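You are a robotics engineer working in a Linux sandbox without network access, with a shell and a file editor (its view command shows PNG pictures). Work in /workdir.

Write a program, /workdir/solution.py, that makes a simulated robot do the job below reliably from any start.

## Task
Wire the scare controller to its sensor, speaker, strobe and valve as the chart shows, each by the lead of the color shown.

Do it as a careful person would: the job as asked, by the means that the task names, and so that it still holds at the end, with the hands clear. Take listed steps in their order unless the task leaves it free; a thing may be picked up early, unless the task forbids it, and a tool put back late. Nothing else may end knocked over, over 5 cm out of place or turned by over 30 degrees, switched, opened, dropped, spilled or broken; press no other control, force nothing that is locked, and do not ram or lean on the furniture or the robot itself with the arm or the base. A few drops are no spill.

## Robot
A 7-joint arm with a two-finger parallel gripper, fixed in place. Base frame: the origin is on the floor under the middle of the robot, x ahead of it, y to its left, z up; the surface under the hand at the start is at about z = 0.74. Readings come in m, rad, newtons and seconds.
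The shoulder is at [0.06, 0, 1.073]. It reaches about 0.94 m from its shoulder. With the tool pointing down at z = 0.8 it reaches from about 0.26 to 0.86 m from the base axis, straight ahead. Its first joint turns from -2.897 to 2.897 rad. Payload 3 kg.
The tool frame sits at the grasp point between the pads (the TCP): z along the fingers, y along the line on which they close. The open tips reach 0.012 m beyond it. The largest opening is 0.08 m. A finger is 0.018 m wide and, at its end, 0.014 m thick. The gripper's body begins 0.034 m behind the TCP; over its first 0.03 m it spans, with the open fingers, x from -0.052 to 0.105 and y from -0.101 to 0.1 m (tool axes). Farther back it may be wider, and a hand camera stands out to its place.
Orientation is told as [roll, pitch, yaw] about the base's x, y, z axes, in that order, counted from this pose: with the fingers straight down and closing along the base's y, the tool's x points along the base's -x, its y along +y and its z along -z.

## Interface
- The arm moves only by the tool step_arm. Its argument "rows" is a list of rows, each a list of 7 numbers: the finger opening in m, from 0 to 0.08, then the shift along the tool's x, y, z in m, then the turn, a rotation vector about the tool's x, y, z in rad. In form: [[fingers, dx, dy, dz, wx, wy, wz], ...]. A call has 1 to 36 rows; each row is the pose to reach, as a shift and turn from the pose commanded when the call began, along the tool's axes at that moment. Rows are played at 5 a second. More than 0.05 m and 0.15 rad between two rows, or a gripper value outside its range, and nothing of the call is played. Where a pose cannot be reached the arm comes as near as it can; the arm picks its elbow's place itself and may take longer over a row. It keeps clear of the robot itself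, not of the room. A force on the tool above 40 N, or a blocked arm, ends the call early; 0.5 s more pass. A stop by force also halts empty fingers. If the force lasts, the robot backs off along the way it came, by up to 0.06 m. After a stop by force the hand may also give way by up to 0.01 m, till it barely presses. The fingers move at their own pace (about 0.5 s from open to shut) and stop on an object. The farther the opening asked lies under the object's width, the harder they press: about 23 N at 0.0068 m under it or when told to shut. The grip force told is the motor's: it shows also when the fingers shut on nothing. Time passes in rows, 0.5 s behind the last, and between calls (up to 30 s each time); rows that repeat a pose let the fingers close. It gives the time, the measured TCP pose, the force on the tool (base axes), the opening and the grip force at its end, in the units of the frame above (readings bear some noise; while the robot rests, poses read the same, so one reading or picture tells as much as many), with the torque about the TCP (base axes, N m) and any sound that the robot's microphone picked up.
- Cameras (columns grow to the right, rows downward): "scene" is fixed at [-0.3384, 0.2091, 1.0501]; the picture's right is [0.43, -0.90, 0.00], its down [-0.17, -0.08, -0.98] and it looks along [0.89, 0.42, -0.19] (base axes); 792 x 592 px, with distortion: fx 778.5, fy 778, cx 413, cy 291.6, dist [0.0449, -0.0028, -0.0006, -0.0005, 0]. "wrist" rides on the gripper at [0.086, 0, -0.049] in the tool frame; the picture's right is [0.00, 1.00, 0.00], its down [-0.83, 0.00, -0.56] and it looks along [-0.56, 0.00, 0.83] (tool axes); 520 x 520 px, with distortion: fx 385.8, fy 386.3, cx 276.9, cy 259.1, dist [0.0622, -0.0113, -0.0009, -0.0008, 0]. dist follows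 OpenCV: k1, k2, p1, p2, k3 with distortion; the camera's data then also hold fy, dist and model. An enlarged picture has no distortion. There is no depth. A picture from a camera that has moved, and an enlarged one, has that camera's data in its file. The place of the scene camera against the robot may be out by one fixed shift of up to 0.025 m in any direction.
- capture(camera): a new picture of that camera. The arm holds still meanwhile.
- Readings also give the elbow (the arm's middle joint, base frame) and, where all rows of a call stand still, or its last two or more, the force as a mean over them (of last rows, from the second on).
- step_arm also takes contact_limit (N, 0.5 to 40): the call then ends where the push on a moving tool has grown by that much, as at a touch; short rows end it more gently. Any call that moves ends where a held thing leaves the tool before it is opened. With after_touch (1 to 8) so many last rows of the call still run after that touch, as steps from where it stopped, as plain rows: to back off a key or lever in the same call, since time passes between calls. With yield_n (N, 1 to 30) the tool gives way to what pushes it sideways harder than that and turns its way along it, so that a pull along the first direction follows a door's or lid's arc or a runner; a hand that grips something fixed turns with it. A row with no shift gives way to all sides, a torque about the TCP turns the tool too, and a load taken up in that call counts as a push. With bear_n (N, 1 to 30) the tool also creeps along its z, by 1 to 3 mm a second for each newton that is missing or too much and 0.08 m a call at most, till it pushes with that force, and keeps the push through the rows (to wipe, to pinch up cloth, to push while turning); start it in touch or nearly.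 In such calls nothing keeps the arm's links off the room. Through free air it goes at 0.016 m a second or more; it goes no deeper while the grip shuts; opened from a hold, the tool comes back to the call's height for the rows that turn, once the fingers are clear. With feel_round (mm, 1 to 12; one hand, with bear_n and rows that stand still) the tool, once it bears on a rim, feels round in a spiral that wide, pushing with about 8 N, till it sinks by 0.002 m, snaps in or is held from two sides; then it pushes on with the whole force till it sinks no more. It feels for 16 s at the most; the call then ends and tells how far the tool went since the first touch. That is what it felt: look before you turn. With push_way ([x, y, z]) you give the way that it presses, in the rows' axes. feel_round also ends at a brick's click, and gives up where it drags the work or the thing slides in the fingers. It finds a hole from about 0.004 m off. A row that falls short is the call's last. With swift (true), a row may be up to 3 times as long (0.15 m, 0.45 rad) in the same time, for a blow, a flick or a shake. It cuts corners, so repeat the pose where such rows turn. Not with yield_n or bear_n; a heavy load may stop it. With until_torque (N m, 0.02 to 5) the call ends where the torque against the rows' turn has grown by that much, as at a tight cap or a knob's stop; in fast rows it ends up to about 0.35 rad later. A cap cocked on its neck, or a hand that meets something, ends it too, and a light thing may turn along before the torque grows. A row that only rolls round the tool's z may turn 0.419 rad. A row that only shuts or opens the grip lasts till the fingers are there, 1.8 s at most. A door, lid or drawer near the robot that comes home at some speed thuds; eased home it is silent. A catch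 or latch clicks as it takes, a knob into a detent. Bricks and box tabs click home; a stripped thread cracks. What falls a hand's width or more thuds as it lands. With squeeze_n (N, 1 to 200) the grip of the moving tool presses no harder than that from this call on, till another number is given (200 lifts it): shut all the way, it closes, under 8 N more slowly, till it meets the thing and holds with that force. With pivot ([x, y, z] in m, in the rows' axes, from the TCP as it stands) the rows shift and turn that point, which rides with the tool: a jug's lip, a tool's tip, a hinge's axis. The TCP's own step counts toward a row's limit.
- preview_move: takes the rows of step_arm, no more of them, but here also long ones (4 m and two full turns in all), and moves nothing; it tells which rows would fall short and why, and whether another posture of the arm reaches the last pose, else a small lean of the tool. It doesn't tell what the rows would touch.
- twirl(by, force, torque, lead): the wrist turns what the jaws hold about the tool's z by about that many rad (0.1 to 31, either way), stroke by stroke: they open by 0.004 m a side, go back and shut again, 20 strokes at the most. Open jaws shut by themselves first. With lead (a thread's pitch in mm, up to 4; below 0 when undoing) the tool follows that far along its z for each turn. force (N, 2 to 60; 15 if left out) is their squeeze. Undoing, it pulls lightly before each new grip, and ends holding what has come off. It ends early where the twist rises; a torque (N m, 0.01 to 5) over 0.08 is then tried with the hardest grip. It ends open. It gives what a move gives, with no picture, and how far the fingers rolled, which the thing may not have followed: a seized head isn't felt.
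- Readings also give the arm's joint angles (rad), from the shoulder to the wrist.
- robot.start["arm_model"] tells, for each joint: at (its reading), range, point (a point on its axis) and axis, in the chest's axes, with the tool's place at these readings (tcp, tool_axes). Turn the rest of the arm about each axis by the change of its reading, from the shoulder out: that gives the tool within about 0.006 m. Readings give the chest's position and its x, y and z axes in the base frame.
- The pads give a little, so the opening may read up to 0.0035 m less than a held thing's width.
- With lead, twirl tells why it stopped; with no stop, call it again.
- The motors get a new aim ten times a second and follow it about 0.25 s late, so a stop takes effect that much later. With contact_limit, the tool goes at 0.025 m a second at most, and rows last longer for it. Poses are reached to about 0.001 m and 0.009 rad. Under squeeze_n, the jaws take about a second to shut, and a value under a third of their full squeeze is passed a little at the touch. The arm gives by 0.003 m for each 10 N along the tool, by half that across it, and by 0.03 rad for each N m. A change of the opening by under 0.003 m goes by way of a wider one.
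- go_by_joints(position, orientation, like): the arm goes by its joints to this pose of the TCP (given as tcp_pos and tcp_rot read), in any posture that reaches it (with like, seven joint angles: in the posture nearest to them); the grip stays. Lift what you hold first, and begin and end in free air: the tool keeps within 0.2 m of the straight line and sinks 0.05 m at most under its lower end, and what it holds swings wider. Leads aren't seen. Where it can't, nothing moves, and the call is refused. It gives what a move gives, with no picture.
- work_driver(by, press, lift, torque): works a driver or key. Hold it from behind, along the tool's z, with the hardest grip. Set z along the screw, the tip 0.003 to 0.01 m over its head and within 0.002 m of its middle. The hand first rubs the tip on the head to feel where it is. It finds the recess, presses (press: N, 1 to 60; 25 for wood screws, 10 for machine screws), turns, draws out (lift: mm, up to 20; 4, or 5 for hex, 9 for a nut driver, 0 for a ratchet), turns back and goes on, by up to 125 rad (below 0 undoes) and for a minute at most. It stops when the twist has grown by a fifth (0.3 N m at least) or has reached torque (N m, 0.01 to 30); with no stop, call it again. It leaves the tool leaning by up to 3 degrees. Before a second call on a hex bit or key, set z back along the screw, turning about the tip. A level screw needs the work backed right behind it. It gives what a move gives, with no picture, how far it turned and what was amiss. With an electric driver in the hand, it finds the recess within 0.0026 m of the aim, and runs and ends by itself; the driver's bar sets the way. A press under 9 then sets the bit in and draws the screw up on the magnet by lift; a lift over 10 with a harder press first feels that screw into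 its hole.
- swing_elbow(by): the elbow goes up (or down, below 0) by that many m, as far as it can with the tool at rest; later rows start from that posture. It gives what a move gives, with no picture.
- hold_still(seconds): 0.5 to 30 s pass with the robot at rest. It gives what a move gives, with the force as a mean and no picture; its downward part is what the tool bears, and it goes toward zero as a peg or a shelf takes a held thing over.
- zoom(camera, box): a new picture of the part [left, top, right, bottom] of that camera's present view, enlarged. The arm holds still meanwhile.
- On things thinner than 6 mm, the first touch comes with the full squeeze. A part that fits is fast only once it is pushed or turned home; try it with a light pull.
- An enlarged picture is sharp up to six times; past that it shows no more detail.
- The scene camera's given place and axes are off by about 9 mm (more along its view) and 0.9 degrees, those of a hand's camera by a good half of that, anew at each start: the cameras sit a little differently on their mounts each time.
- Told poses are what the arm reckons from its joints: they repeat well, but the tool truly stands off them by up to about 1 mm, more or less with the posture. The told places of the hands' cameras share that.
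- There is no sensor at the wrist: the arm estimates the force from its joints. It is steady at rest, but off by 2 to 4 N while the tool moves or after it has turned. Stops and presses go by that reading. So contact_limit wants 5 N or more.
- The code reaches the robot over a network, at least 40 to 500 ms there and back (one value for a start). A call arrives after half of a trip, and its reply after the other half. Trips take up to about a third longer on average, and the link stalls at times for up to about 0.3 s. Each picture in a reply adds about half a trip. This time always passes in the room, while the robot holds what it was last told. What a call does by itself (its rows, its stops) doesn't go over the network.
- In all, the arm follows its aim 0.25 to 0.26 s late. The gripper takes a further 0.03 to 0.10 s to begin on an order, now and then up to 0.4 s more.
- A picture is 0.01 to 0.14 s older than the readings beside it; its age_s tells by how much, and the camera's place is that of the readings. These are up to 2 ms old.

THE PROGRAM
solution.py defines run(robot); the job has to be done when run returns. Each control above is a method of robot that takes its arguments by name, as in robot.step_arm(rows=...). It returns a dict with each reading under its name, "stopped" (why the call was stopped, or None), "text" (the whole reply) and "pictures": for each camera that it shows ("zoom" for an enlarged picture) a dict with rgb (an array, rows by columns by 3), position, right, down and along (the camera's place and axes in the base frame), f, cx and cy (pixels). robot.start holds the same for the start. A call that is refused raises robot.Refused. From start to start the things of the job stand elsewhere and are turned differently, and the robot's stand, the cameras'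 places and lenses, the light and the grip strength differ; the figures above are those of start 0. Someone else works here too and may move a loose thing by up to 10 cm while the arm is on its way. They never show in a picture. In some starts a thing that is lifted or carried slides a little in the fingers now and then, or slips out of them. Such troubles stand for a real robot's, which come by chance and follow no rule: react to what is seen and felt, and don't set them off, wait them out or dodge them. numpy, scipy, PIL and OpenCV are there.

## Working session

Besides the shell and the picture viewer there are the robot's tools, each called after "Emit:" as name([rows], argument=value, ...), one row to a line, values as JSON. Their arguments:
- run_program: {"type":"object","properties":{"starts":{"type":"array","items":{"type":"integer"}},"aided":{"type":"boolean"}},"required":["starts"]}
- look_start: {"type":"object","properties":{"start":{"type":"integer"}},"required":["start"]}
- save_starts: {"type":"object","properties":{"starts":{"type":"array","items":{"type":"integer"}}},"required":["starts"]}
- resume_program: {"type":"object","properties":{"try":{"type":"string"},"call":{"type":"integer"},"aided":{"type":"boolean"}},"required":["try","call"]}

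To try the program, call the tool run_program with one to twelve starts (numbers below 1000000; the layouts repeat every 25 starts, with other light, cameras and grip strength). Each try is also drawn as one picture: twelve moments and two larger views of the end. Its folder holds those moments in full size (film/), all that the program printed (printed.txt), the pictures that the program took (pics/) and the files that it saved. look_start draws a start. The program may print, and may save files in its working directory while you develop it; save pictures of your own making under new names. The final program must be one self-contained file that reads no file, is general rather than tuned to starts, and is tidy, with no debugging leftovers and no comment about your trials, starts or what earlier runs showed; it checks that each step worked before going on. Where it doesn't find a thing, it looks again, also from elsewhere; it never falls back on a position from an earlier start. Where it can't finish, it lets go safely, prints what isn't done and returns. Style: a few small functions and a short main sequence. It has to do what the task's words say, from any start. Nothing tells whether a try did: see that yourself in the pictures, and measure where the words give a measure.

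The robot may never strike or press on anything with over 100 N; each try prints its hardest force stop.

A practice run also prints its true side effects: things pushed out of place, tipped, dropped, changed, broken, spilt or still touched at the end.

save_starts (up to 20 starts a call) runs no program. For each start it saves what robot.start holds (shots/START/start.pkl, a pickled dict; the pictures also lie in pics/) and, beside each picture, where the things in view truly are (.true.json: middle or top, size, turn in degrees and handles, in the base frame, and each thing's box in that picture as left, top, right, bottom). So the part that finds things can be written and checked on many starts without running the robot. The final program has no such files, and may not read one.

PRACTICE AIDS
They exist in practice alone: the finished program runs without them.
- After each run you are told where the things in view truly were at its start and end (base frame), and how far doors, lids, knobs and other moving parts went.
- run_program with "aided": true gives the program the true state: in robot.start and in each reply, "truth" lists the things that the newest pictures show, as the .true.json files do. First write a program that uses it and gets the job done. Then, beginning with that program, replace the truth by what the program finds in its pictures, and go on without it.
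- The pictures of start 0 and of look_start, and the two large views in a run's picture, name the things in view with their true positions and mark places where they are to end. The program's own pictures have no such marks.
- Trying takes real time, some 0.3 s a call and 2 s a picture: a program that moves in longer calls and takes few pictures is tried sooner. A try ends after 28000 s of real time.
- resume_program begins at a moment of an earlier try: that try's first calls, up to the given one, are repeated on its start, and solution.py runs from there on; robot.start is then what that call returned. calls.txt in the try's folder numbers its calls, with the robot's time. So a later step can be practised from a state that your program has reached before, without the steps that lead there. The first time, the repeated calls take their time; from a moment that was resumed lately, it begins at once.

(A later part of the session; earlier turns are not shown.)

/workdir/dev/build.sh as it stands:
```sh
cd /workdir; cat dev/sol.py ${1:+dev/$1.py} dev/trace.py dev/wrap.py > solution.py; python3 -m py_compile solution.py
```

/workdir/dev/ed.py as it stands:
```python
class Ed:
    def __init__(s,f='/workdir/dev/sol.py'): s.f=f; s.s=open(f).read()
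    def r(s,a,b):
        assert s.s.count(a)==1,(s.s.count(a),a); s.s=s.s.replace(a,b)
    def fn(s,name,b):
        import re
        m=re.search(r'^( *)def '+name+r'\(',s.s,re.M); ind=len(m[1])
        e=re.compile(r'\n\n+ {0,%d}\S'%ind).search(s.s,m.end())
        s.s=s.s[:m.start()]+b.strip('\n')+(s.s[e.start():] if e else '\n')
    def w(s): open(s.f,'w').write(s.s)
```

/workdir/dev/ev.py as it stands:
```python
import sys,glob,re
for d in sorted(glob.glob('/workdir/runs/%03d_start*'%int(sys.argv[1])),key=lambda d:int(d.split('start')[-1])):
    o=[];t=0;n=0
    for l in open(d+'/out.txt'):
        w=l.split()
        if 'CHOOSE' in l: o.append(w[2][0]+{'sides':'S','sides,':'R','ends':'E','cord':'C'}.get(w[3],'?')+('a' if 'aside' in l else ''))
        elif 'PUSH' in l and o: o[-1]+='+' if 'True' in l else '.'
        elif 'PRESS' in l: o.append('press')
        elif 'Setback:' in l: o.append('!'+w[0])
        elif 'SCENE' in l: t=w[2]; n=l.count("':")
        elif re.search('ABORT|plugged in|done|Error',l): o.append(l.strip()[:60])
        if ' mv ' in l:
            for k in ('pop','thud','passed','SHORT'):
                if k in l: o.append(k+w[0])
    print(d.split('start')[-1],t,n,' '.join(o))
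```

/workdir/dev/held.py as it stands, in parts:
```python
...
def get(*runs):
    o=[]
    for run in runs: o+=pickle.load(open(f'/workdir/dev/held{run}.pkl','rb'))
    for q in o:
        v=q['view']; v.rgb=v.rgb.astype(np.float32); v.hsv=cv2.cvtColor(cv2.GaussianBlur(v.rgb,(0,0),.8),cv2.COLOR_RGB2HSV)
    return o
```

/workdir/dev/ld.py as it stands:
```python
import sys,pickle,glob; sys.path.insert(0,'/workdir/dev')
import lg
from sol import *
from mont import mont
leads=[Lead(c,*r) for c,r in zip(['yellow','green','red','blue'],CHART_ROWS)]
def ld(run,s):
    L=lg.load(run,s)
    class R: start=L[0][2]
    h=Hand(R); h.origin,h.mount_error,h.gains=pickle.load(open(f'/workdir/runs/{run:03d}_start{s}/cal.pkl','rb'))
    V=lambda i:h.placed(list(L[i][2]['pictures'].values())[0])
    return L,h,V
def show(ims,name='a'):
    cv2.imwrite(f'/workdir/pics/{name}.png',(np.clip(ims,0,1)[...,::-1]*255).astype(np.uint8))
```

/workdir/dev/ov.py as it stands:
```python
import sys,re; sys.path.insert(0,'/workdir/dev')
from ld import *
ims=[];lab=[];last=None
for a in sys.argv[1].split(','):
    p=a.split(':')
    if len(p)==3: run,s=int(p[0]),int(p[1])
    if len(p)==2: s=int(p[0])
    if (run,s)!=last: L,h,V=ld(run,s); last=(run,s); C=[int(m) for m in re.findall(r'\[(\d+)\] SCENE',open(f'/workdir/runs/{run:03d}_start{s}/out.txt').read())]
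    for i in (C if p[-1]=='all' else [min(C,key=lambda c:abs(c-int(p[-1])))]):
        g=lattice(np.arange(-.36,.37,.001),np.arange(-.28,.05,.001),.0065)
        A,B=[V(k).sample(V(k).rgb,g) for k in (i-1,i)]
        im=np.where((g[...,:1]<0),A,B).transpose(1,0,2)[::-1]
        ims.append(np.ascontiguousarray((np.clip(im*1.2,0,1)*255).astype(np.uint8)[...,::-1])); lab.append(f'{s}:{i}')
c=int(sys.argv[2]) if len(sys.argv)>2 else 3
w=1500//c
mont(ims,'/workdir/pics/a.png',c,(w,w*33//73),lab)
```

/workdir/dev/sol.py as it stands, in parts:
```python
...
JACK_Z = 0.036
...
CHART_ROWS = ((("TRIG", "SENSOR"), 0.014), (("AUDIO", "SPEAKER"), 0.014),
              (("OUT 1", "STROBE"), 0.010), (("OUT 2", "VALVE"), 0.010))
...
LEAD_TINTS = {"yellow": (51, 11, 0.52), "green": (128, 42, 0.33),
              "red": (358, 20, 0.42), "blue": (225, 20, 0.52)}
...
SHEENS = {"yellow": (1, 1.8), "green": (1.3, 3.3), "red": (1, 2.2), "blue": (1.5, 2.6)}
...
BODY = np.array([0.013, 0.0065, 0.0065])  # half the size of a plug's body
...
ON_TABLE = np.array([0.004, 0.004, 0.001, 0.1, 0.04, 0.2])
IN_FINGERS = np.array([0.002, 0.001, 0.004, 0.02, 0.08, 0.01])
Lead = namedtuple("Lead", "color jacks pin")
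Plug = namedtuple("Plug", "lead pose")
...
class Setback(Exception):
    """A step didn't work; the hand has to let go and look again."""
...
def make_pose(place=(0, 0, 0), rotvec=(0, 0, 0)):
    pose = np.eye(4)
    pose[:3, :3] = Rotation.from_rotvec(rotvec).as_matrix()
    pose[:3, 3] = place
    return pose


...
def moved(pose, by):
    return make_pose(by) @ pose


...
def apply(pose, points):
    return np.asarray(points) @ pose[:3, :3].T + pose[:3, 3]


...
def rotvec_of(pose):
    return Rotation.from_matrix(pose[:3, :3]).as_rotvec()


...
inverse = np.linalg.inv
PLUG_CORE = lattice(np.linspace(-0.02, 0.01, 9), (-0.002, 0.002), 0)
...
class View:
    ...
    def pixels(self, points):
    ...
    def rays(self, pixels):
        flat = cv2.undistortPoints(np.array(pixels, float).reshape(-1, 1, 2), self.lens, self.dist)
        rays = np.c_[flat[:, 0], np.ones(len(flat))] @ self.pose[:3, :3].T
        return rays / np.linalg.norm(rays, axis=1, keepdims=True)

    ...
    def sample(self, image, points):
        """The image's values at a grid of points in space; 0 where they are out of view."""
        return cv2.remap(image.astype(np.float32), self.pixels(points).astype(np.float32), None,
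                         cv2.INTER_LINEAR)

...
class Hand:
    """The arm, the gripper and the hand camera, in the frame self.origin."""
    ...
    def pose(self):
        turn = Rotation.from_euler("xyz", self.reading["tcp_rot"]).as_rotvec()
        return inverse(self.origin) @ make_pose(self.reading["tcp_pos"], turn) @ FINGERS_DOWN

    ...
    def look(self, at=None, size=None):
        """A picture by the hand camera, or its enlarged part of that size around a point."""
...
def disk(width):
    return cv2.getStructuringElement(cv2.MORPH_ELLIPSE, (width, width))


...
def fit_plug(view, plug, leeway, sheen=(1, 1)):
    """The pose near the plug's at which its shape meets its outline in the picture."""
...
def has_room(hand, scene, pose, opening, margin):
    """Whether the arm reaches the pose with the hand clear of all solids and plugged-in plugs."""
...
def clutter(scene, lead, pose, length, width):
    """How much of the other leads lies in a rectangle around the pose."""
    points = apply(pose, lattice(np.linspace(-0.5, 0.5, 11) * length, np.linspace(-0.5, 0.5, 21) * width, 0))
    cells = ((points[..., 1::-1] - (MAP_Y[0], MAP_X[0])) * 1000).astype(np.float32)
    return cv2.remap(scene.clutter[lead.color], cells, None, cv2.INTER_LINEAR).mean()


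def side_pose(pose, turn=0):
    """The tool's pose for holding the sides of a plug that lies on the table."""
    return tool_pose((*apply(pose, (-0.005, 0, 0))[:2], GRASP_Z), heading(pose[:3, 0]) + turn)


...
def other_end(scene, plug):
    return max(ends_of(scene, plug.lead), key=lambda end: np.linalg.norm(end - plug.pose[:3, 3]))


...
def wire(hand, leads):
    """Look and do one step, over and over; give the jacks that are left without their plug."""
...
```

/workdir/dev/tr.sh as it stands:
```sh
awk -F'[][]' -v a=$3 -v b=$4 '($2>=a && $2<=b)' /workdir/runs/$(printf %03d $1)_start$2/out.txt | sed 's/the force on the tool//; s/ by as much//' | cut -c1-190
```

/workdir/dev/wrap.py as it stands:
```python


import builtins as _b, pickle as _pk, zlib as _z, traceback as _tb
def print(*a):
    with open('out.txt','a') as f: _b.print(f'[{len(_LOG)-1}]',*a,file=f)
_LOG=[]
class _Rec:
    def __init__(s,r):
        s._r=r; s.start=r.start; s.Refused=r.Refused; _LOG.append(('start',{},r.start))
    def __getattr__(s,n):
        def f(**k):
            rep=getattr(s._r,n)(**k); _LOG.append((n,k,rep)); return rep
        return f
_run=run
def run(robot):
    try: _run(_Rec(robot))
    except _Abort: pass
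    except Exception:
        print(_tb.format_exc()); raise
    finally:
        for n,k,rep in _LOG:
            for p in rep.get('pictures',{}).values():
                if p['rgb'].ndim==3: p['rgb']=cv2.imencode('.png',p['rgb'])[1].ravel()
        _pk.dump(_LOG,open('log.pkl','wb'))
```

View /workdir/pics/a.png

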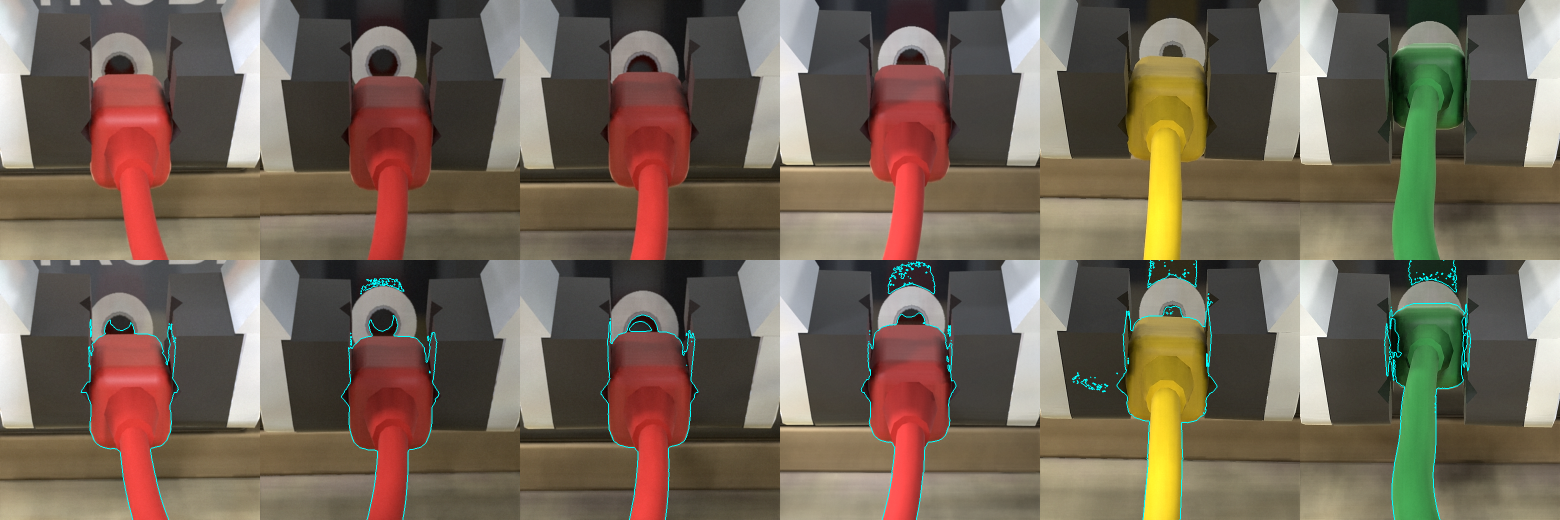

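```bash
cd /workdir/dev && python3 - <<'E'
from ed import *
e=Ed()
e.fn('outline_rays','''
def held_mask(view, plug):
    """The color of a plug in the fingers, with its pale top and without its dark reflections."""
    near_half = np.arange(len(view.rgb))[:, None] < len(view.rgb) * 0.49
    value = view.hsv[..., 2]
    bright = value > GUARD * np.median(view.sample(value, apply(plug.pose, PLUG_CORE)))
    return bright & view.mask(LEAD_TINTS[plug.lead.color], np.where(near_half, *SHEENS[plug.lead.color]))


def outline_rays(view, plug, mask):
    """Rays along the outline of the mask near the plug, except where another lead hides it."""
    pieces = cv2.connectedComponents(cv2.morphologyEx(mask, cv2.MORPH_OPEN, disk(5)))[1]
    middle = view.pixels(apply(plug.pose, PLUG_CORE)).astype(int).clip(0, len(mask) - 1)
    mask = (np.isin(pieces, pieces[middle[..., 1], middle[..., 0]]) & (pieces > 0)).astype(np.uint8)
    others = sum(view.mask(tint) for color, tint in LEAD_TINTS.items() if color != plug.lead.color)
    others = cv2.dilate(cv2.morphologyEx(others, cv2.MORPH_OPEN, disk(5)), disk(11))
    rows, columns = np.nonzero(cv2.morphologyEx(mask, cv2.MORPH_GRADIENT, disk(3)) > others)
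    if len(rows) < 50:
        raise Setback(f"the {plug.lead.color} plug isn't in sight")
    return view.rays(np.c_[columns, rows][::7])
''')
e.r('def fit_plug(view, plug, leeway, sheen=(1, 1)):','def fit_plug(view, plug, mask, leeway):')
e.r('outline_rays(view, plug, sheen), view','outline_rays(view, plug, mask), view')
e.r('''    if (abs(fit.fun[:-6]) < 0.7).sum() < max(40, len(near) / 2) or \\
            view.sample(view.mask(LEAD_TINTS[plug.lead.color]), inside).mean() < 0.5:''','''    if (abs(fit.fun[:-6]) < 0.7).sum() < max(40, len(near) / 2) or view.sample(mask, inside).mean() < 0.5:''')
e.r('''        seen = fit_plug(view, Plug(lead, hand.pose @ held), IN_FINGERS, SHEENS[lead.color])
        held = inverse(hand.pose) @ seen.pose
''','''        plug = Plug(lead, hand.pose @ held)
        held = inverse(hand.pose) @ fit_plug(view, plug, held_mask(view, plug), IN_FINGERS).pose
''')
e.r('''        plug = fit_plug(hand.look(grasp.plug.pose[:3, 3], 0.07), grasp.plug, ON_TABLE)
''','''        view = hand.look(grasp.plug.pose[:3, 3], 0.07)
        plug = fit_plug(view, grasp.plug, view.mask(LEAD_TINTS[grasp.plug.lead.color]), ON_TABLE)
''')
e.r('BOOT_END = -0.023','BOOT_END = -0.023\nGUARD = 0.4')
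e.w()
E
cat > t1.py <<'E'
from held import *
import sol
o=get(13,12)
nom=inverse(side_pose(np.eye(4)))@make_pose((0,0,BODY[2]))
_ls=sol.least_squares; last=[0]
def ls(*a,**k):
    r=_ls(*a,**k); last[0]=(abs(r.fun[:-6])<.7).mean(); return r
sol.least_squares=ls
INL=[]
def f(k):
    q=o[k]; lead=[l for l in leads if l.color==q['color']][0]; s=''; t=[];inl=[]
    for g in (0,.3,.4,.5):
        sol.GUARD=g
        try:
            p=Plug(lead,q['pose']@nom)
            r=fit_plug(q['view'],p,held_mask(q['view'],p),IN_FINGERS); d=inverse(q['pose']@nom)@r.pose
            tip=apply(d,(.013+lead.pin,0,0)); t.append(tip[2])
            s+=' | x%5.1f p%5.1f tz%5.1f in%.2f'%(d[0,3]*1000,np.degrees(rotvec_of(d))[1],tip[2]*1000,last[0])
        except Setback: s+=' |        fail    in%.2f      '%last[0]; t.append(np.random.rand())
        inl.append(last[0])
    INL.append((q['color'],inl))
    return '%-6s %-7s %d %2d:%3d %s'%(q['color'],q['jack'],q['run'],q['s'],q['i'],'T' if 'True' in q['res'] else 'F')+s if np.ptp(t)>.0008 or min(inl)<.55 else ''
print('\n'.join(sorted(x for x in map(f,range(len(o))) if x)))
for c in LEAD_TINTS: print(c,np.mean([i for k,i in INL if k==c],0).round(2))
E
python3 t1.py
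```

```text
blue   OUT 2   13  0:281 F | x  1.9 p  4.6 tz -0.8 in0.58 |        fail    in0.40       | x  5.5 p  2.9 tz -1.0 in0.58 |        fail    in0.43      
green  AUDIO   12  3:260 F |        fail    in0.46       |        fail    in0.49       | x  1.6 p 11.8 tz  0.7 in0.55 |        fail    in0.39      
green  SPEAKER 13  3:198 T | x  5.9 p -8.4 tz  5.6 in0.88 | x  6.8 p -8.8 tz  5.5 in0.82 | x  7.6 p -9.1 tz  5.4 in0.75 | x  5.9 p -8.4 tz  5.6 in0.51
red    OUT 1   12  1:174 F | x -1.3 p -2.8 tz  3.1 in0.56 | x -0.9 p  0.7 tz  1.0 in0.74 | x  0.4 p -0.2 tz  0.8 in0.76 | x  0.9 p -0.1 tz  0.6 in0.76
red    OUT 1   12 12:210 T | x  0.3 p -3.4 tz  2.9 in0.58 | x  2.3 p -1.2 tz  0.7 in0.78 | x  3.3 p -1.3 tz  0.4 in0.78 | x  4.2 p -1.8 tz  0.3 in0.73
red    STROBE  12  1:138 T | x  0.4 p -0.5 tz  1.0 in0.59 | x  1.7 p  0.8 tz -0.2 in0.88 | x  2.7 p  0.4 tz -0.4 in0.86 | x  3.8 p -0.2 tz -0.5 in0.76
red    STROBE  13  7:282 F | x -0.9 p -4.9 tz  4.0 in0.61 | x  0.2 p -1.7 tz  1.6 in0.87 | x  1.2 p -2.0 tz  1.5 in0.82 | x  2.1 p -2.6 tz  1.4 in0.79
yellow SENSOR  13  0:180 T | x  0.1 p  8.9 tz -2.1 in0.71 | x  1.1 p  8.6 tz -2.2 in0.80 | x  2.0 p  8.6 tz -2.3 in0.76 | x  1.4 p -4.6 tz  1.7 in0.69
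yellow [0.75 0.86 0.84 0.78]
green [0.86 0.88 0.84 0.79]
red [0.72 0.85 0.82 0.77]
blue [0.81 0.88 0.88 0.84]
```

```bash
cd /workdir/dev && python3 - <<'E'
from ed import *
e=Ed()
e.r('\nGUARD = 0.4','')
e.r('GUARD','0.28')
e.r('len(near) / 2)','0.45 * len(near))')
e.w()
E
python3 - <<'E'
import re,glob
for d in sorted(glob.glob('/workdir/runs/013_start*')):
    o=[]
    for l in open(d+'/out.txt'):
        if 'SCENE' in l:
            ps=[(int(m[2]),m[0],int(m[1])) for m in re.findall(r'(\w)\((-?\d+),(-?\d+),-?\d+\)',l)]
            if ps: o.append('%d%s'%min(ps)[:2])
    print(d[-8:],' '.join(o))
E
python3 ev.py 13; python3 ov.py 13:3:all 4
```

```text
3_start0 -203r -203r -216b -216b -216b -216b -216b -215b -216b -215b -216b -216b -216b -216b -216b -210b -205b -132b -126b
_start11 -201r -195r -214y -215y -215y -215y -215y -215y -215y -215b -216b -197r -175r -186r -186r
_start13 
3_start2 -190y -218g -217g -218g -217g -217g -218g -218g -217g -218g -217g -238y -238y -238y -226y
3_start3 -216r -216r -217r -216r -216r -217r -216r -217r -216r -217r -216r -258r -258r -258r -298r -297r -298r -298r -298r -298r -298r
3_start4 -184r -195r -194r -195r -216b -212b -212b -212b -212b -212b -212b -212b -212b -212b -212b -212b -212b -212b -212b -212b -195r -195r -193r -193r -185r
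3_start5 -171y -214r -211r -213b -214b -214b -214b -214b -214b -214b -214b -214b -218b -204r -203r
3_start7 -202r -214y -213y -213g -213y -213y -213y -213y -213y -214g -213y -201r -201r -202r -197r -131r
3_start8 -215r -214r -215r -215r -215r -215r -215r -215r -215r -210r -209r -210r -221r
3_start9 -176b -205g -215g -215g -215g -215g -215g -215g -247r -247r -248r -226r -215g -209g
0 t=566 8 bEa bSa ySa gE gE gS+ gS+ yS+ yS+ rS+ rS+ bS+ bS ![281] bS+ [309] All four leads are plugged in.
2 t=665 8 gEa rSa rSa bE bE bS+ bS+ rS+ rE rS+ gS. ![225] gS+ gS+ yS+ yS+ [314] All four leads are plugged in.
3 t=645 7 ySa ySa gEa gEa gEa bS+ bS+ gSa gS+ gS+ yS+ yR yS+ rS+ rR ![288] rE ![297] rR ![306] rE ![315] rC rS ![341] [348] ABORT
4 t=692 8 rSa ySa ySa bEa bSa gE gE gS+ gS+ bS+ bS+ yS+ yS+ rS+ rS+ [344] All four leads are plugged in.
5 t=566 8 rSa rSa bSa bSa gE gE gS+ gE gS+ yS+ yS+ bS+ bS+ rS+ rS+ [315] All four leads are plugged in.
7 t=668 8 ySa ySa gSa gSa bE bS+ bS+ gS+ gE gS+ yS+ yS ![243] yS+ rS ![282] rS+ rS+ [334] All four leads are plugged in.
8 t=495 8 bSa bSa gE gE gS+ gS+ yS+ yS+ bS+ bE bS+ rS+ rS+ [268] All four leads are plugged in.
9 t=642 8 gEa gEa rSa rSa bEa yS+ yS+ bS+ bE bS+ rS+ rS+ gS......+ gS+ [326] All four leads are plugged in.
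11 t=640 8 rSa ySa bSa bEa gE gE gS...+ gS+ yS+ yS+ bS+ bS+ rR rS+ rS+ [321] All four leads are plugged in.
13 0 0 [27] The wiring isn't done: the chart can't be read
```

View /workdir/pics/a.png

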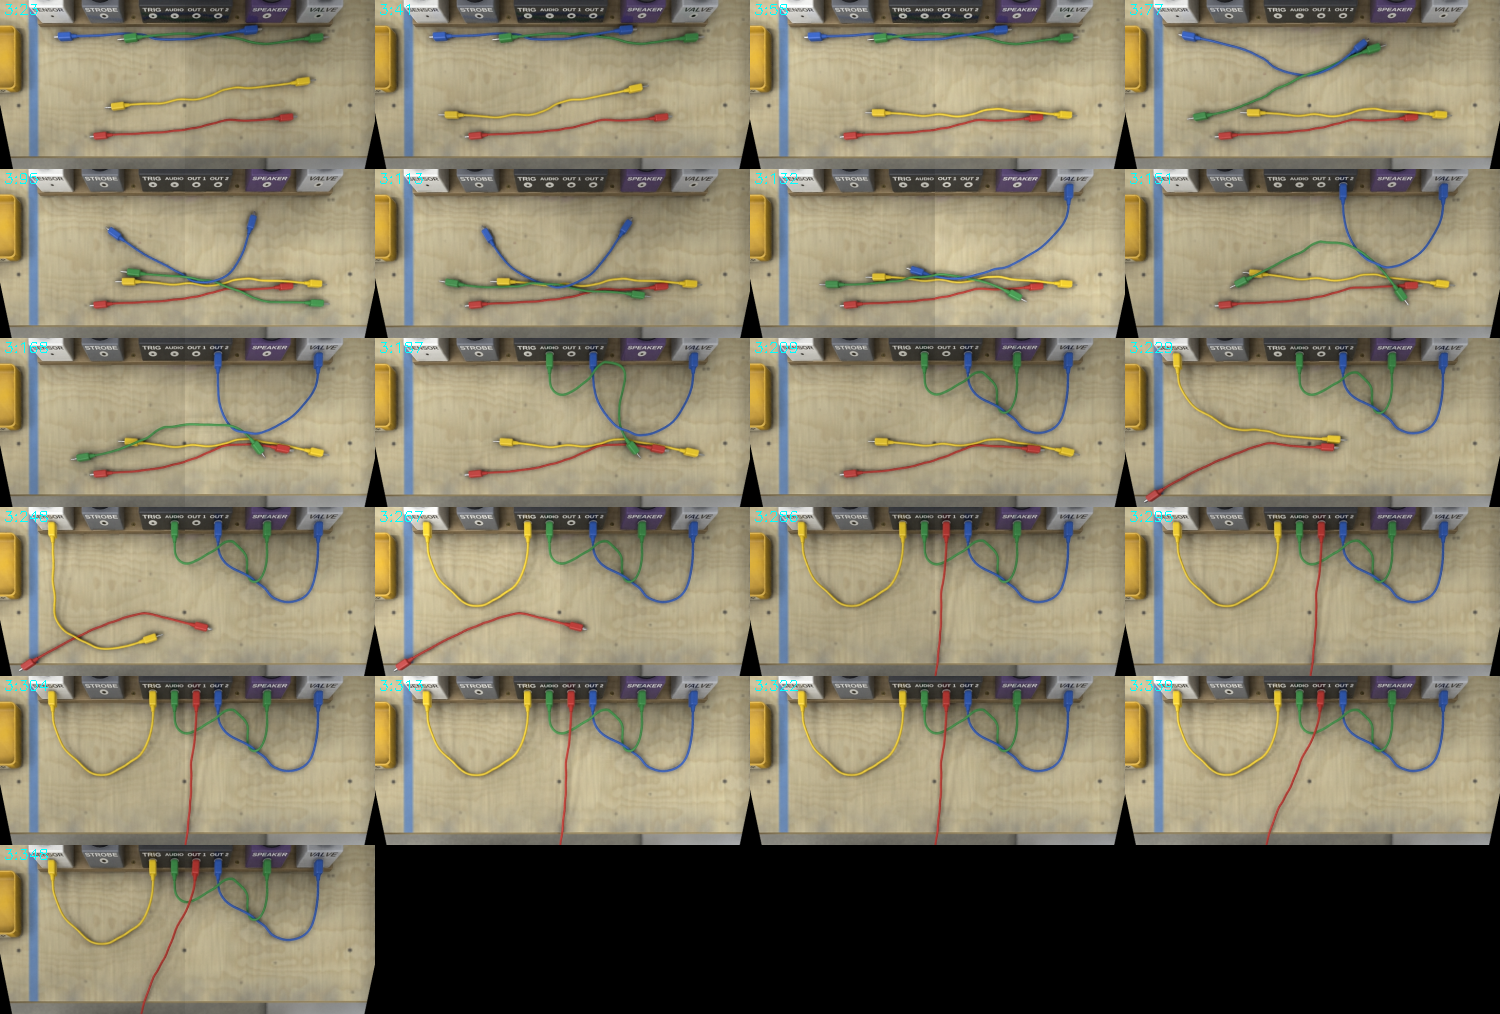

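```bash
cd /workdir/dev && python3 - <<'E'
from ed import *
e=Ed()
e.r('''LOOP_Y = -0.155  # a lead that is plugged in hangs out nearly so far
''','''LOOP_Y = -0.155  # a lead that is plugged in hangs out nearly so far
BRINK_Y, HANGING_Y = -0.235, -0.27  # plugs seen beyond these are at the table's edge, or over it
''')
e.r('''        else:
            scene.loose.append(plug)''','''        elif plug.pose[1, 3] > HANGING_Y:
            scene.loose.append(plug)''')
e.r('''    pairs = ([(lead, False) for lead in leads if count[lead] == 1]
             + [(lead, True) for lead in near[:-1] if history[lead, "aside"] < 4]''','''    at_brink = [plug.lead for plug in scene.loose if plug.pose[1, 3] < BRINK_Y and len(ys) > 1]
    pairs = ([(lead, False) for lead in leads if count[lead] == 1]
             + [(lead, True) for lead in at_brink + near[:-1] if history[lead, "aside"] < 4]''')
e.r('''        for grasp in grasps:
            aim =''','''        bonus += 5 * (y < BRINK_Y)
        for grasp in grasps:
            aim =''')
e.fn('drawn_spot','''
def drawn_spot(hand, scene, grasp):
    """The tool's pose for laying a held cord so that its plug is drawn toward the open table."""
    start, plug, anchor = grasp.pose[:3, 3], grasp.plug.pose[:3, 3], other_end(scene, grasp.plug)
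    tether = max(np.linalg.norm(start - anchor), 0.12) if anchor[2] == JACK_Z else 1
    length, goal = (0.14, (0, -0.1)) if plug[1] < BRINK_Y else (0.07, (0, -0.2))

    def cost(pose):
        drawn = np.linalg.norm(pose[:3, 3] - plug) - np.linalg.norm(start - plug)
        return (3 * abs(drawn - length) + np.linalg.norm((pose[:2, 3] - goal) * (0.3, 2))
                + 0.3 * clutter(scene, grasp.plug.lead, pose, 0.03, 0.05))

    spots = [moved(grasp.pose, (x, y - start[1], 0)) for x, y in product(
        np.arange(-0.14, 0.15, 0.02), np.arange(-0.21, -0.08, 0.02))]
    for pose in sorted(spots, key=cost):
        if np.linalg.norm(pose[:3, 3] - anchor) < tether and has_room(hand, scene, pose, CORD.opening, 0.008):
            return pose
    raise Setback(f"the {grasp.plug.lead.color} cord can't be drawn anywhere")
''')
e.w()
E
cat > mkres.py <<'E'
# python3 mkres.py RUN START -> dev/res.py (run() that goes on with the calibration of that try)
import sys; from ld import *
L,h,V=ld(int(sys.argv[1]),int(sys.argv[2])); s=L[0][2]
w={k:(np.asarray(v).tolist()) for k,v in s['pictures']['wrist'].items() if k!='rgb'}
open('/workdir/dev/res.py','w').write(f'''

def run(robot):
    now=robot.hold_still(seconds=0.5)
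    robot.start=dict(now,**{{"joint angles":{list(s['joint angles'])},"chest position":{list(s['chest position'])},"arm_model":{{"point":{np.asarray(s['arm_model']['point']).tolist()}}},"pictures":{{"wrist":dict({w},rgb=np.zeros((520,520,3),np.uint8))}}}})
    _LOG[0]=('start',{{}},robot.start)
    hand=Hand(robot); hand.origin,hand.mount_error,hand.gains=map(np.array,{[h.origin.tolist(),h.mount_error.tolist(),h.gains.tolist()]})
    _pk.dump((hand.origin,hand.mount_error,hand.gains),open('cal.pkl','wb'))
    print('done',wire(hand,[Lead(c,*r) for c,r in zip(LEAD_TINTS,CHART_ROWS)]))
''')
E
python3 mkres.py 13 3 && sh build.sh res; sed -n '1,4p;283,290p' ../runs/013_start3/calls.txt | cut -c1-150; sed -n '224,232p' ../runs/013_start3/calls.txt | cut -c1-150
```

```text
1 3.2 s step_arm
2 3.3 s capture
3 4.6 s step_arm
4 4.6 s capture
283 532.8 s step_arm
284 536.3 s go_by_joints
285 536.4 s zoom
286 536.5 s zoom
287 542.3 s step_arm
288 542.4 s zoom
289 544.0 s step_arm
290 546.6 s step_arm
224 414.2 s step_arm
225 415.4 s step_arm
226 418.8 s step_arm
227 421.5 s go_by_joints
228 421.5 s zoom
229 421.7 s zoom
230 429.1 s step_arm
231 429.1 s zoom
232 431.2 s step_arm
```

Emit:
resume_program(try="013_start3", call=284)

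```text
start 3: the program ran to its end; ended at 671 s after 80 calls; force stops 0; side effects: none; picture: runs/014_start3/film.png
truly, at the start (base frame, m): yellow lead middle [0.414, 0.456, 0.743]; yellow plug middle [0.232, 0.432, 0.746], turned -15.0 degrees; yellow plug middle [0.595, 0.48, 0.746], turned 15.0 degrees; green lead middle [0.439, 0.568, 0.743]; green plug middle [0.257, 0.565, 0.747], turned 6.0 degrees; green plug middle [0.621, 0.565, 0.746], turned 13.0 degrees; red lead middle [0.38, 0.392, 0.743]; red plug middle [0.201, 0.374, 0.746], turned 3.0 degrees; red plug middle [0.56, 0.41, 0.746], turned -14.0 degrees; blue lead middle [0.312, 0.571, 0.744]; blue plug middle [0.132, 0.568, 0.746], turned 98.0 degrees; blue plug middle [0.492, 0.58, 0.747], turned 7.0 degrees
truly, at the end (base frame, m): yellow lead middle [0.211, 0.491, 0.758]; yellow plug middle [0.12, 0.579, 0.776], turned 163.0 degrees; yellow plug middle [0.305, 0.579, 0.776], turned -79.0 degrees; green lead middle [0.44, 0.527, 0.768]; green plug middle [0.344, 0.579, 0.776], turned 111.0 degrees; green plug middle [0.515, 0.579, 0.776], turned -64.0 degrees; red lead middle [0.374, 0.407, 0.748]; red plug middle [0.365, 0.302, 0.635], turned 74.0 degrees; red plug middle [0.385, 0.577, 0.777], turned 88.0 degrees; blue lead middle [0.534, 0.498, 0.758]; blue plug middle [0.425, 0.577, 0.776], turned 92.0 degrees; blue plug middle [0.61, 0.577, 0.776], turned -51.0 degrees
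```

```bash
cd /workdir/dev && sh tr.sh 14 3 0 40; python3 ov.py 14:3:all 4
```

```text
[2]    mv [ -10.5 -250.7  478.3] yaw 90  F [1.2, 0.6, -1.3] w 0.0796  
[5] SCENE t=539  {'TRIG': -2.3, 'SENSOR': -1.3, 'AUDIO': -2.3, 'SPEAKER': -2.3, 'OUT 1': -1.3, 'OUT 2': -2.3, 'VALVE': -2.3}
[6]    mv [ -80.6 -307.7  460. ] yaw 90  F [1.4, 0.4, 0.1] w 0.0796  
[9] SCENE t=544 r(25,-8,90) {'SENSOR': -3.3, 'TRIG': -3.3, 'AUDIO': -3.3, 'SPEAKER': -3.3, 'OUT 1': -3.3, 'OUT 2': -3.3, 'VALVE': -3.3}
[9] CHOOSE red cord [ 20. -87.  14.] yaw 80 cost -1.61 room [1, 3, 1, 3]
[10]    mv [ 19.9 -86.8 110.2] yaw 80  F [0.8, 0.5, 0.5] w 0.0142  
[11]    mv [ 19.8 -86.8  39.9] yaw 80  F [0.6, 0.0, 0.7] w 0.0142  
[12]    mv [ 19.7 -86.9  28.7] yaw 80  F [0.1, 1.2, -0.6] w 0.0142  
[13]    mv [ 19.7 -85.9  14. ] yaw 80  F [0.9, -1.1, 0.1] w 0.0142  
[14]    mv [ 19.7 -85.9  14.1] yaw 80  F [0.5, -1.0, 0.4] w 0.0  
[14] Setback: the red plug isn't held by its cord
[15]    mv [ 19.7 -85.9  14.1] yaw 80  F [0.4, -1.5, 0.2] w 0.01  
[16]    mv [ 19.5 -86.4  25.9] yaw 80  F [0.5, -0.9, 0.1] w 0.01  
[17]    mv [ 20.1 -86.6 109.7] yaw 80  F [-0.2, -0.2, 0.6] w 0.01  
[18]    mv [  -9.6 -251.5  478.5] yaw 90  F [0.1, 0.5, -0.5] w 0.08  
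[20] SCENE t=566  {'TRIG': -2.2, 'SENSOR': -2.2, 'AUDIO': -2.2, 'SPEAKER': -2.2, 'OUT 1': -1.3, 'OUT 2': -3.1, 'VALVE': -2.2}
[21]    mv [ -80. -308.  460.] yaw 90  F [0.0, -1.1, -0.2] w 0.08  
[23] SCENE t=570 r(25,-9,90) {'SENSOR': -2.3, 'TRIG': -3.3, 'AUDIO': -2.3, 'SPEAKER': -3.3, 'OUT 1': -2.3, 'OUT 2': -3.3, 'VALVE': -2.3}
[23] CHOOSE red cord [ 19. -92.  14.] yaw 79 cost -1.59 room [1, 3, 1, 3]
[24]    mv [ 18.6 -91.4 110. ] yaw 79  F [0.2, -0.9, -0.5] w 0.0137  
[25]    mv [ 18.9 -92.3  40. ] yaw 79  F [-0.5, -0.8, 0.3] w 0.0137  
[26]    mv [ 19.1 -92.2  29.1] yaw 79  F [0.8, 0.7, -0.5] w 0.0137  
[27]    mv [ 17.7 -91.8  13.9] yaw 79  F [0.3, 0.2, 0.0] w 0.0137  
[28]    mv [ 18.  -92.1  14. ] yaw 78  F [-0.7, -0.9, 0.3] w 0.0  
[28] Setback: the red plug isn't held by its cord
[29]    mv [ 18.  -92.1  14.1] yaw 78  F [-0.9, -0.8, 0.0] w 0.01  
[30]    mv [ 18.1 -91.7  25.2] yaw 78  F [-1.3, -0.1, 0.2] w 0.01  
[31]    mv [ 18.2 -92.4 110.2] yaw 78  F [-0.2, -1.2, -0.3] w 0.01  
[32]    mv [  -8.1 -250.5  479. ] yaw 90  F [-0.3, 0.3, -0.2] w 0.08  
[34] SCENE t=590  {'TRIG': -1.4, 'SENSOR': -1.4, 'AUDIO': -1.4, 'SPEAKER': -1.4, 'OUT 1': -1.4, 'OUT 2': -2.3, 'VALVE': -2.3}
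[35]    mv [ -80.3 -307.4  459.8] yaw 90  F [-0.5, -0.1, 0.5] w 0.08  
[37] SCENE t=594 r(26,-9,90) {'SENSOR': -2.3, 'TRIG': -2.3, 'AUDIO': -2.3, 'SPEAKER': -3.2, 'OUT 1': -2.3, 'OUT 2': -3.2, 'VALVE': -3.2}
[37] CHOOSE red cord [ 21. -80.  14.] yaw 81 cost -1.64 room [1, 3, 1, 3]
[38]    mv [ 20.9 -79.7 109.7] yaw 81  F [-0.8, -0.5, 1.4] w 0.0143  
[39]    mv [ 21.2 -79.8  39.7] yaw 81  F [-1.4, -0.6, 1.5] w 0.0144  
[40]    mv [ 20.7 -79.1  29.6] yaw 81  F [0.4, 1.3, 0.1] w 0.0144  
```

View /workdir/runs/014_start3/film.png

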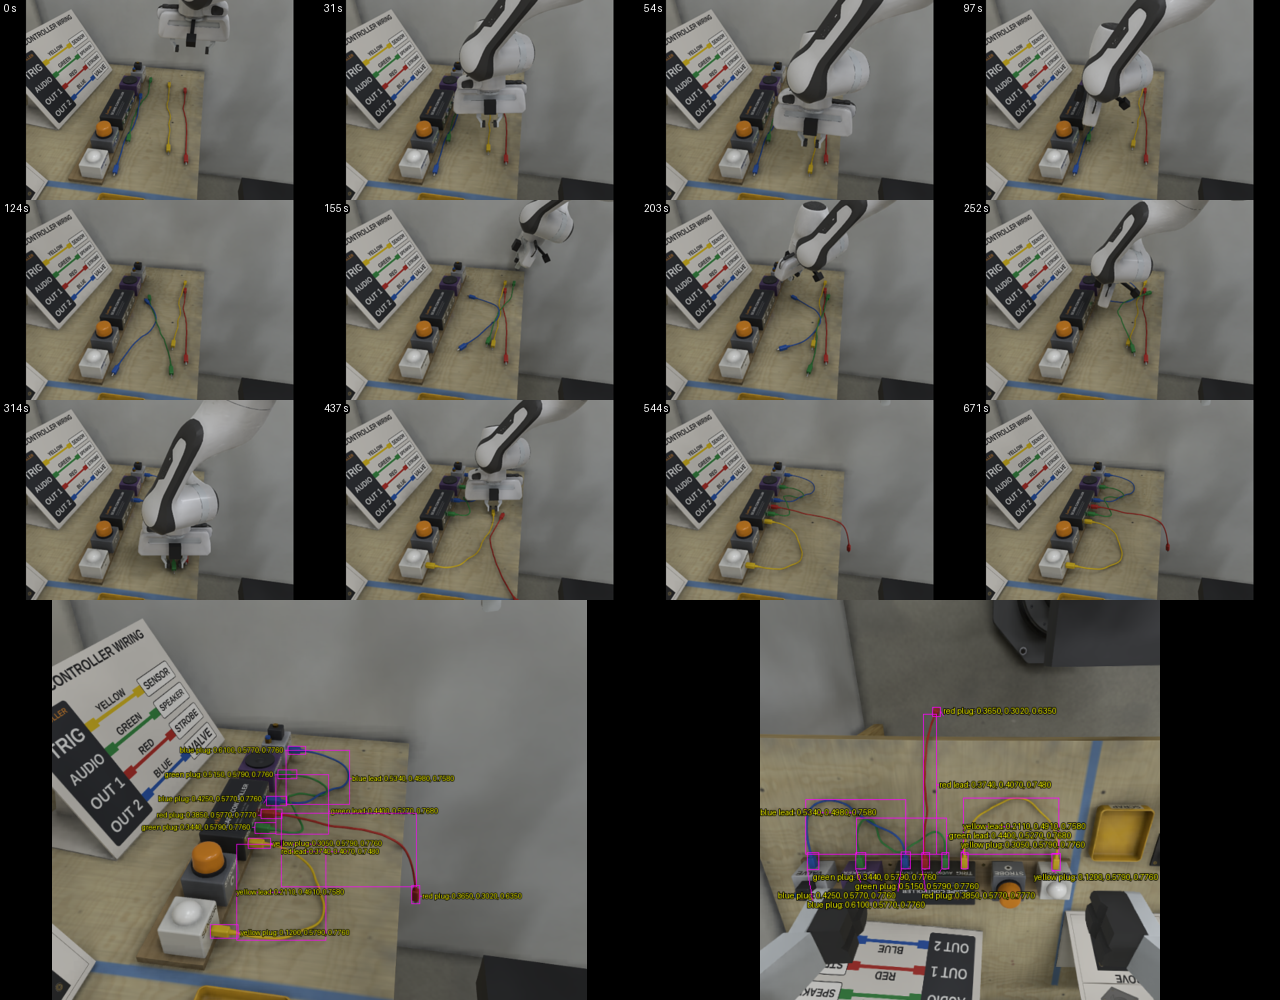

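```bash
cd /workdir/dev && python3 - <<'E'
from ed import *
e=Ed()
e.r('scores[:, max(x - 20, 0):x + 21, max(y - 20, 0):y + 21] = 0','scores[:, max(x - 30, 0):x + 31, max(y - 30, 0):y + 31] = 0')
e.w()
E
sh build.sh res
```

```text
(no output)
```

Emit:
resume_program(try="013_start3", call=284)

```text
start 3: the program ran to its end; ended at 614 s after 47 calls; force stops 0; side effects: none; picture: runs/015_start3/film.png
truly, at the start (base frame, m): yellow lead middle [0.414, 0.456, 0.743]; yellow plug middle [0.232, 0.432, 0.746], turned -15.0 degrees; yellow plug middle [0.595, 0.48, 0.746], turned 15.0 degrees; green lead middle [0.439, 0.568, 0.743]; green plug middle [0.257, 0.565, 0.747], turned 6.0 degrees; green plug middle [0.621, 0.565, 0.746], turned 13.0 degrees; red lead middle [0.38, 0.392, 0.743]; red plug middle [0.201, 0.374, 0.746], turned 3.0 degrees; red plug middle [0.56, 0.41, 0.746], turned -14.0 degrees; blue lead middle [0.312, 0.571, 0.744]; blue plug middle [0.132, 0.568, 0.746], turned 98.0 degrees; blue plug middle [0.492, 0.58, 0.747], turned 7.0 degrees
truly, at the end (base frame, m): yellow lead middle [0.208, 0.492, 0.756]; yellow plug middle [0.12, 0.579, 0.776], turned 164.0 degrees; yellow plug middle [0.305, 0.579, 0.776], turned -79.0 degrees; green lead middle [0.445, 0.529, 0.768]; green plug middle [0.345, 0.579, 0.776], turned 66.0 degrees; green plug middle [0.515, 0.579, 0.776], turned -62.0 degrees; red lead middle [0.274, 0.51, 0.763]; red plug middle [0.215, 0.577, 0.776], turned -180.0 degrees; red plug middle [0.385, 0.573, 0.777], turned 141.0 degrees; blue lead middle [0.534, 0.498, 0.758]; blue plug middle [0.425, 0.577, 0.776], turned 94.0 degrees; blue plug middle [0.61, 0.577, 0.776], turned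 -51.0 degrees
```

```bash
cd /workdir/dev && sh tr.sh 15 3 0 60; python3 ov.py 15:3:all 3
```

```text
[2]    mv [ -10.3 -250.7  478.9] yaw 90  F [1.2, 0.4, -1.5] w 0.0796  
[5] SCENE t=539  {'TRIG': -2.3, 'SENSOR': -0.4, 'AUDIO': -2.3, 'SPEAKER': -2.3, 'OUT 1': -1.4, 'OUT 2': -2.3, 'VALVE': -2.3}
[6]    mv [ -80.  -307.8  459.6] yaw 90  F [1.5, 0.6, -0.4] w 0.0796  
[9] SCENE t=544  {'SENSOR': -2.3, 'TRIG': -3.2, 'AUDIO': -3.2, 'SPEAKER': -3.2, 'OUT 1': -3.2, 'OUT 2': -3.2, 'VALVE': -2.3}
[10]    mv [  59.8 -370.7  431. ] yaw 90  F [0.3, 1.3, -1.4] w 0.0796  
[12] SCENE t=548  {'TRIG': 7.8, 'SENSOR': -4.4, 'SPEAKER': -3.5, 'AUDIO': -4.4, 'OUT 1': 6.8, 'OUT 2': -4.4, 'VALVE': -3.5}
[12] CHOOSE red cord [   6. -233.   14.] yaw 84 cost -1.73 room [1, 3, 1, 3]
[13]    mv [   5.7 -233.3  109.7] yaw 84  F [1.0, 1.4, -0.9] w 0.0142  
[14]    mv [   6.  -232.7   40. ] yaw 84  F [0.3, -0.2, -0.2] w 0.0142  
[15]    mv [   6.  -233.    29.9] yaw 84  F [2.2, 0.1, -0.6] w 0.0142  
[16]    mv [   6.7 -232.3   13.2] yaw 84  F [-1.2, 0.4, 1.8] w 0.014  
[17]    mv [   6.7 -232.3   13.2] yaw 84  F [-0.8, 0.5, 0.0] w 0.0023  
[18]    mv [   6.4 -232.4   59.8] yaw 84  F [-1.5, 2.6, -0.9] w 0.0023  
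[19]    mv [-12.7 -90.3  60. ] yaw 84  F [-0.6, 0.8, -0.1] w 0.0023  
[20]    mv [-13.5 -89.9  39.7] yaw 84  F [-0.8, 0.9, -0.1] w 0.0023  
[21]    mv [-13.4 -89.9  29. ] yaw 84  F [-1.2, -0.9, 0.0] w 0.0023  
[22]    mv [-12.8 -89.5  13.2] yaw 84  F [0.8, -0.2, 0.2] w 0.0023  
[23]    mv [-12.8 -89.5  13.2] yaw 84  F [0.1, -0.3, 0.0] w 0.0123  
[24]    mv [-12.8 -89.4  25.3] yaw 84  F [0.5, 1.4, -0.1] w 0.0123  
[25]    mv [-12.8 -90.  109.7] yaw 84  F [1.3, 0.1, -1.3] w 0.0123  
[26]    mv [ -10.5 -251.7  479. ] yaw 90  F [1.5, 1.0, -1.5] w 0.08 thud 
[28] SCENE t=578 r(143,-124,10) {'TRIG': -2.2, 'SENSOR': -1.3, 'AUDIO': -2.2, 'SPEAKER': -2.2, 'OUT 1': 0.6, 'OUT 2': -2.2, 'VALVE': -2.2}
[28] CHOOSE red sides [ 138. -125.   16.] yaw 10 cost -0.35 STROBE [1, 3, 2, 3]
[29]    mv [ 136.2 -124.5  109. ] yaw 11  F [0.0, 0.2, 2.1] w 0.0237  
[30]   fit red [ 144.8 -132.2    6.4] hd 16 d [ 0.4 -8.4 -0.1] [-5.7  0.3  6. ]
[31]    mv [ 140.2 -134.3   41.1] yaw 16  F [-0.2, 0.9, 2.0] w 0.0237  
[32]    mv [ 140.2 -133.5   32.6] yaw 16  F [2.0, -0.8, -0.5] w 0.0237  
[33]    mv [ 139.6 -133.4   15.9] yaw 16  F [-0.9, 1.0, 0.9] w 0.0237  
[34]    mv [ 139.6 -133.4   16.2] yaw 16  F [-0.9, 0.8, 1.5] w 0.0121  
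[35]    mv [ 125.7 -137.9   79. ] yaw 16  F [-1.2, 0.1, 0.2] w 0.0121  
[36]    mv [-149.7  -75.8   81.7] yaw 90  F [-1.1, 0.2, -1.7] w 0.0121  
[37]    mv [-150.4  -46.7   45.6] yaw 90  F [-1.0, 0.4, -0.5] w 0.0121  
[38]   fit red [-150.8  -37.4   35.1] hd 90 d [ 4.   0.4 -0.8] [-0.2 -0.5 -0.2]
[39]    mv [-149.8  -38.2   46.8] yaw 90  F [0.1, -0.9, -0.7] w 0.0121  
[40]    mv [-149.8  -19.4   46.2] yaw 90 row 17:  changed  F [-0.4, 0.2, -1.3] w 0.0121 snap 
[40] PUSH True [-0.3  2.9 -0.4]
[41]    mv [-149.3  -19.1   46.2] yaw 90  F [0.0, 1.1, -0.5] w 0.0221  
[42]    mv [-149.1  -19.    58.4] yaw 90  F [-0.2, 1.8, 0.2] w 0.0221  
[43]    mv [-149.3  -19.4  109.5] yaw 90  F [0.4, 1.3, 0.7] w 0.0221  
[44]    mv [ -10.4 -250.3  478.4] yaw 90  F [1.1, 2.0, -0.8] w 0.08  
[47] SCENE t=614  {'TRIG': -1.3, 'SENSOR': -1.3, 'AUDIO': -2.3, 'SPEAKER': -2.3, 'STROBE': -2.3, 'OUT 1': 0.6, 'OUT 2': -2.3, 'VALVE': -2.3}
[47] done []
```

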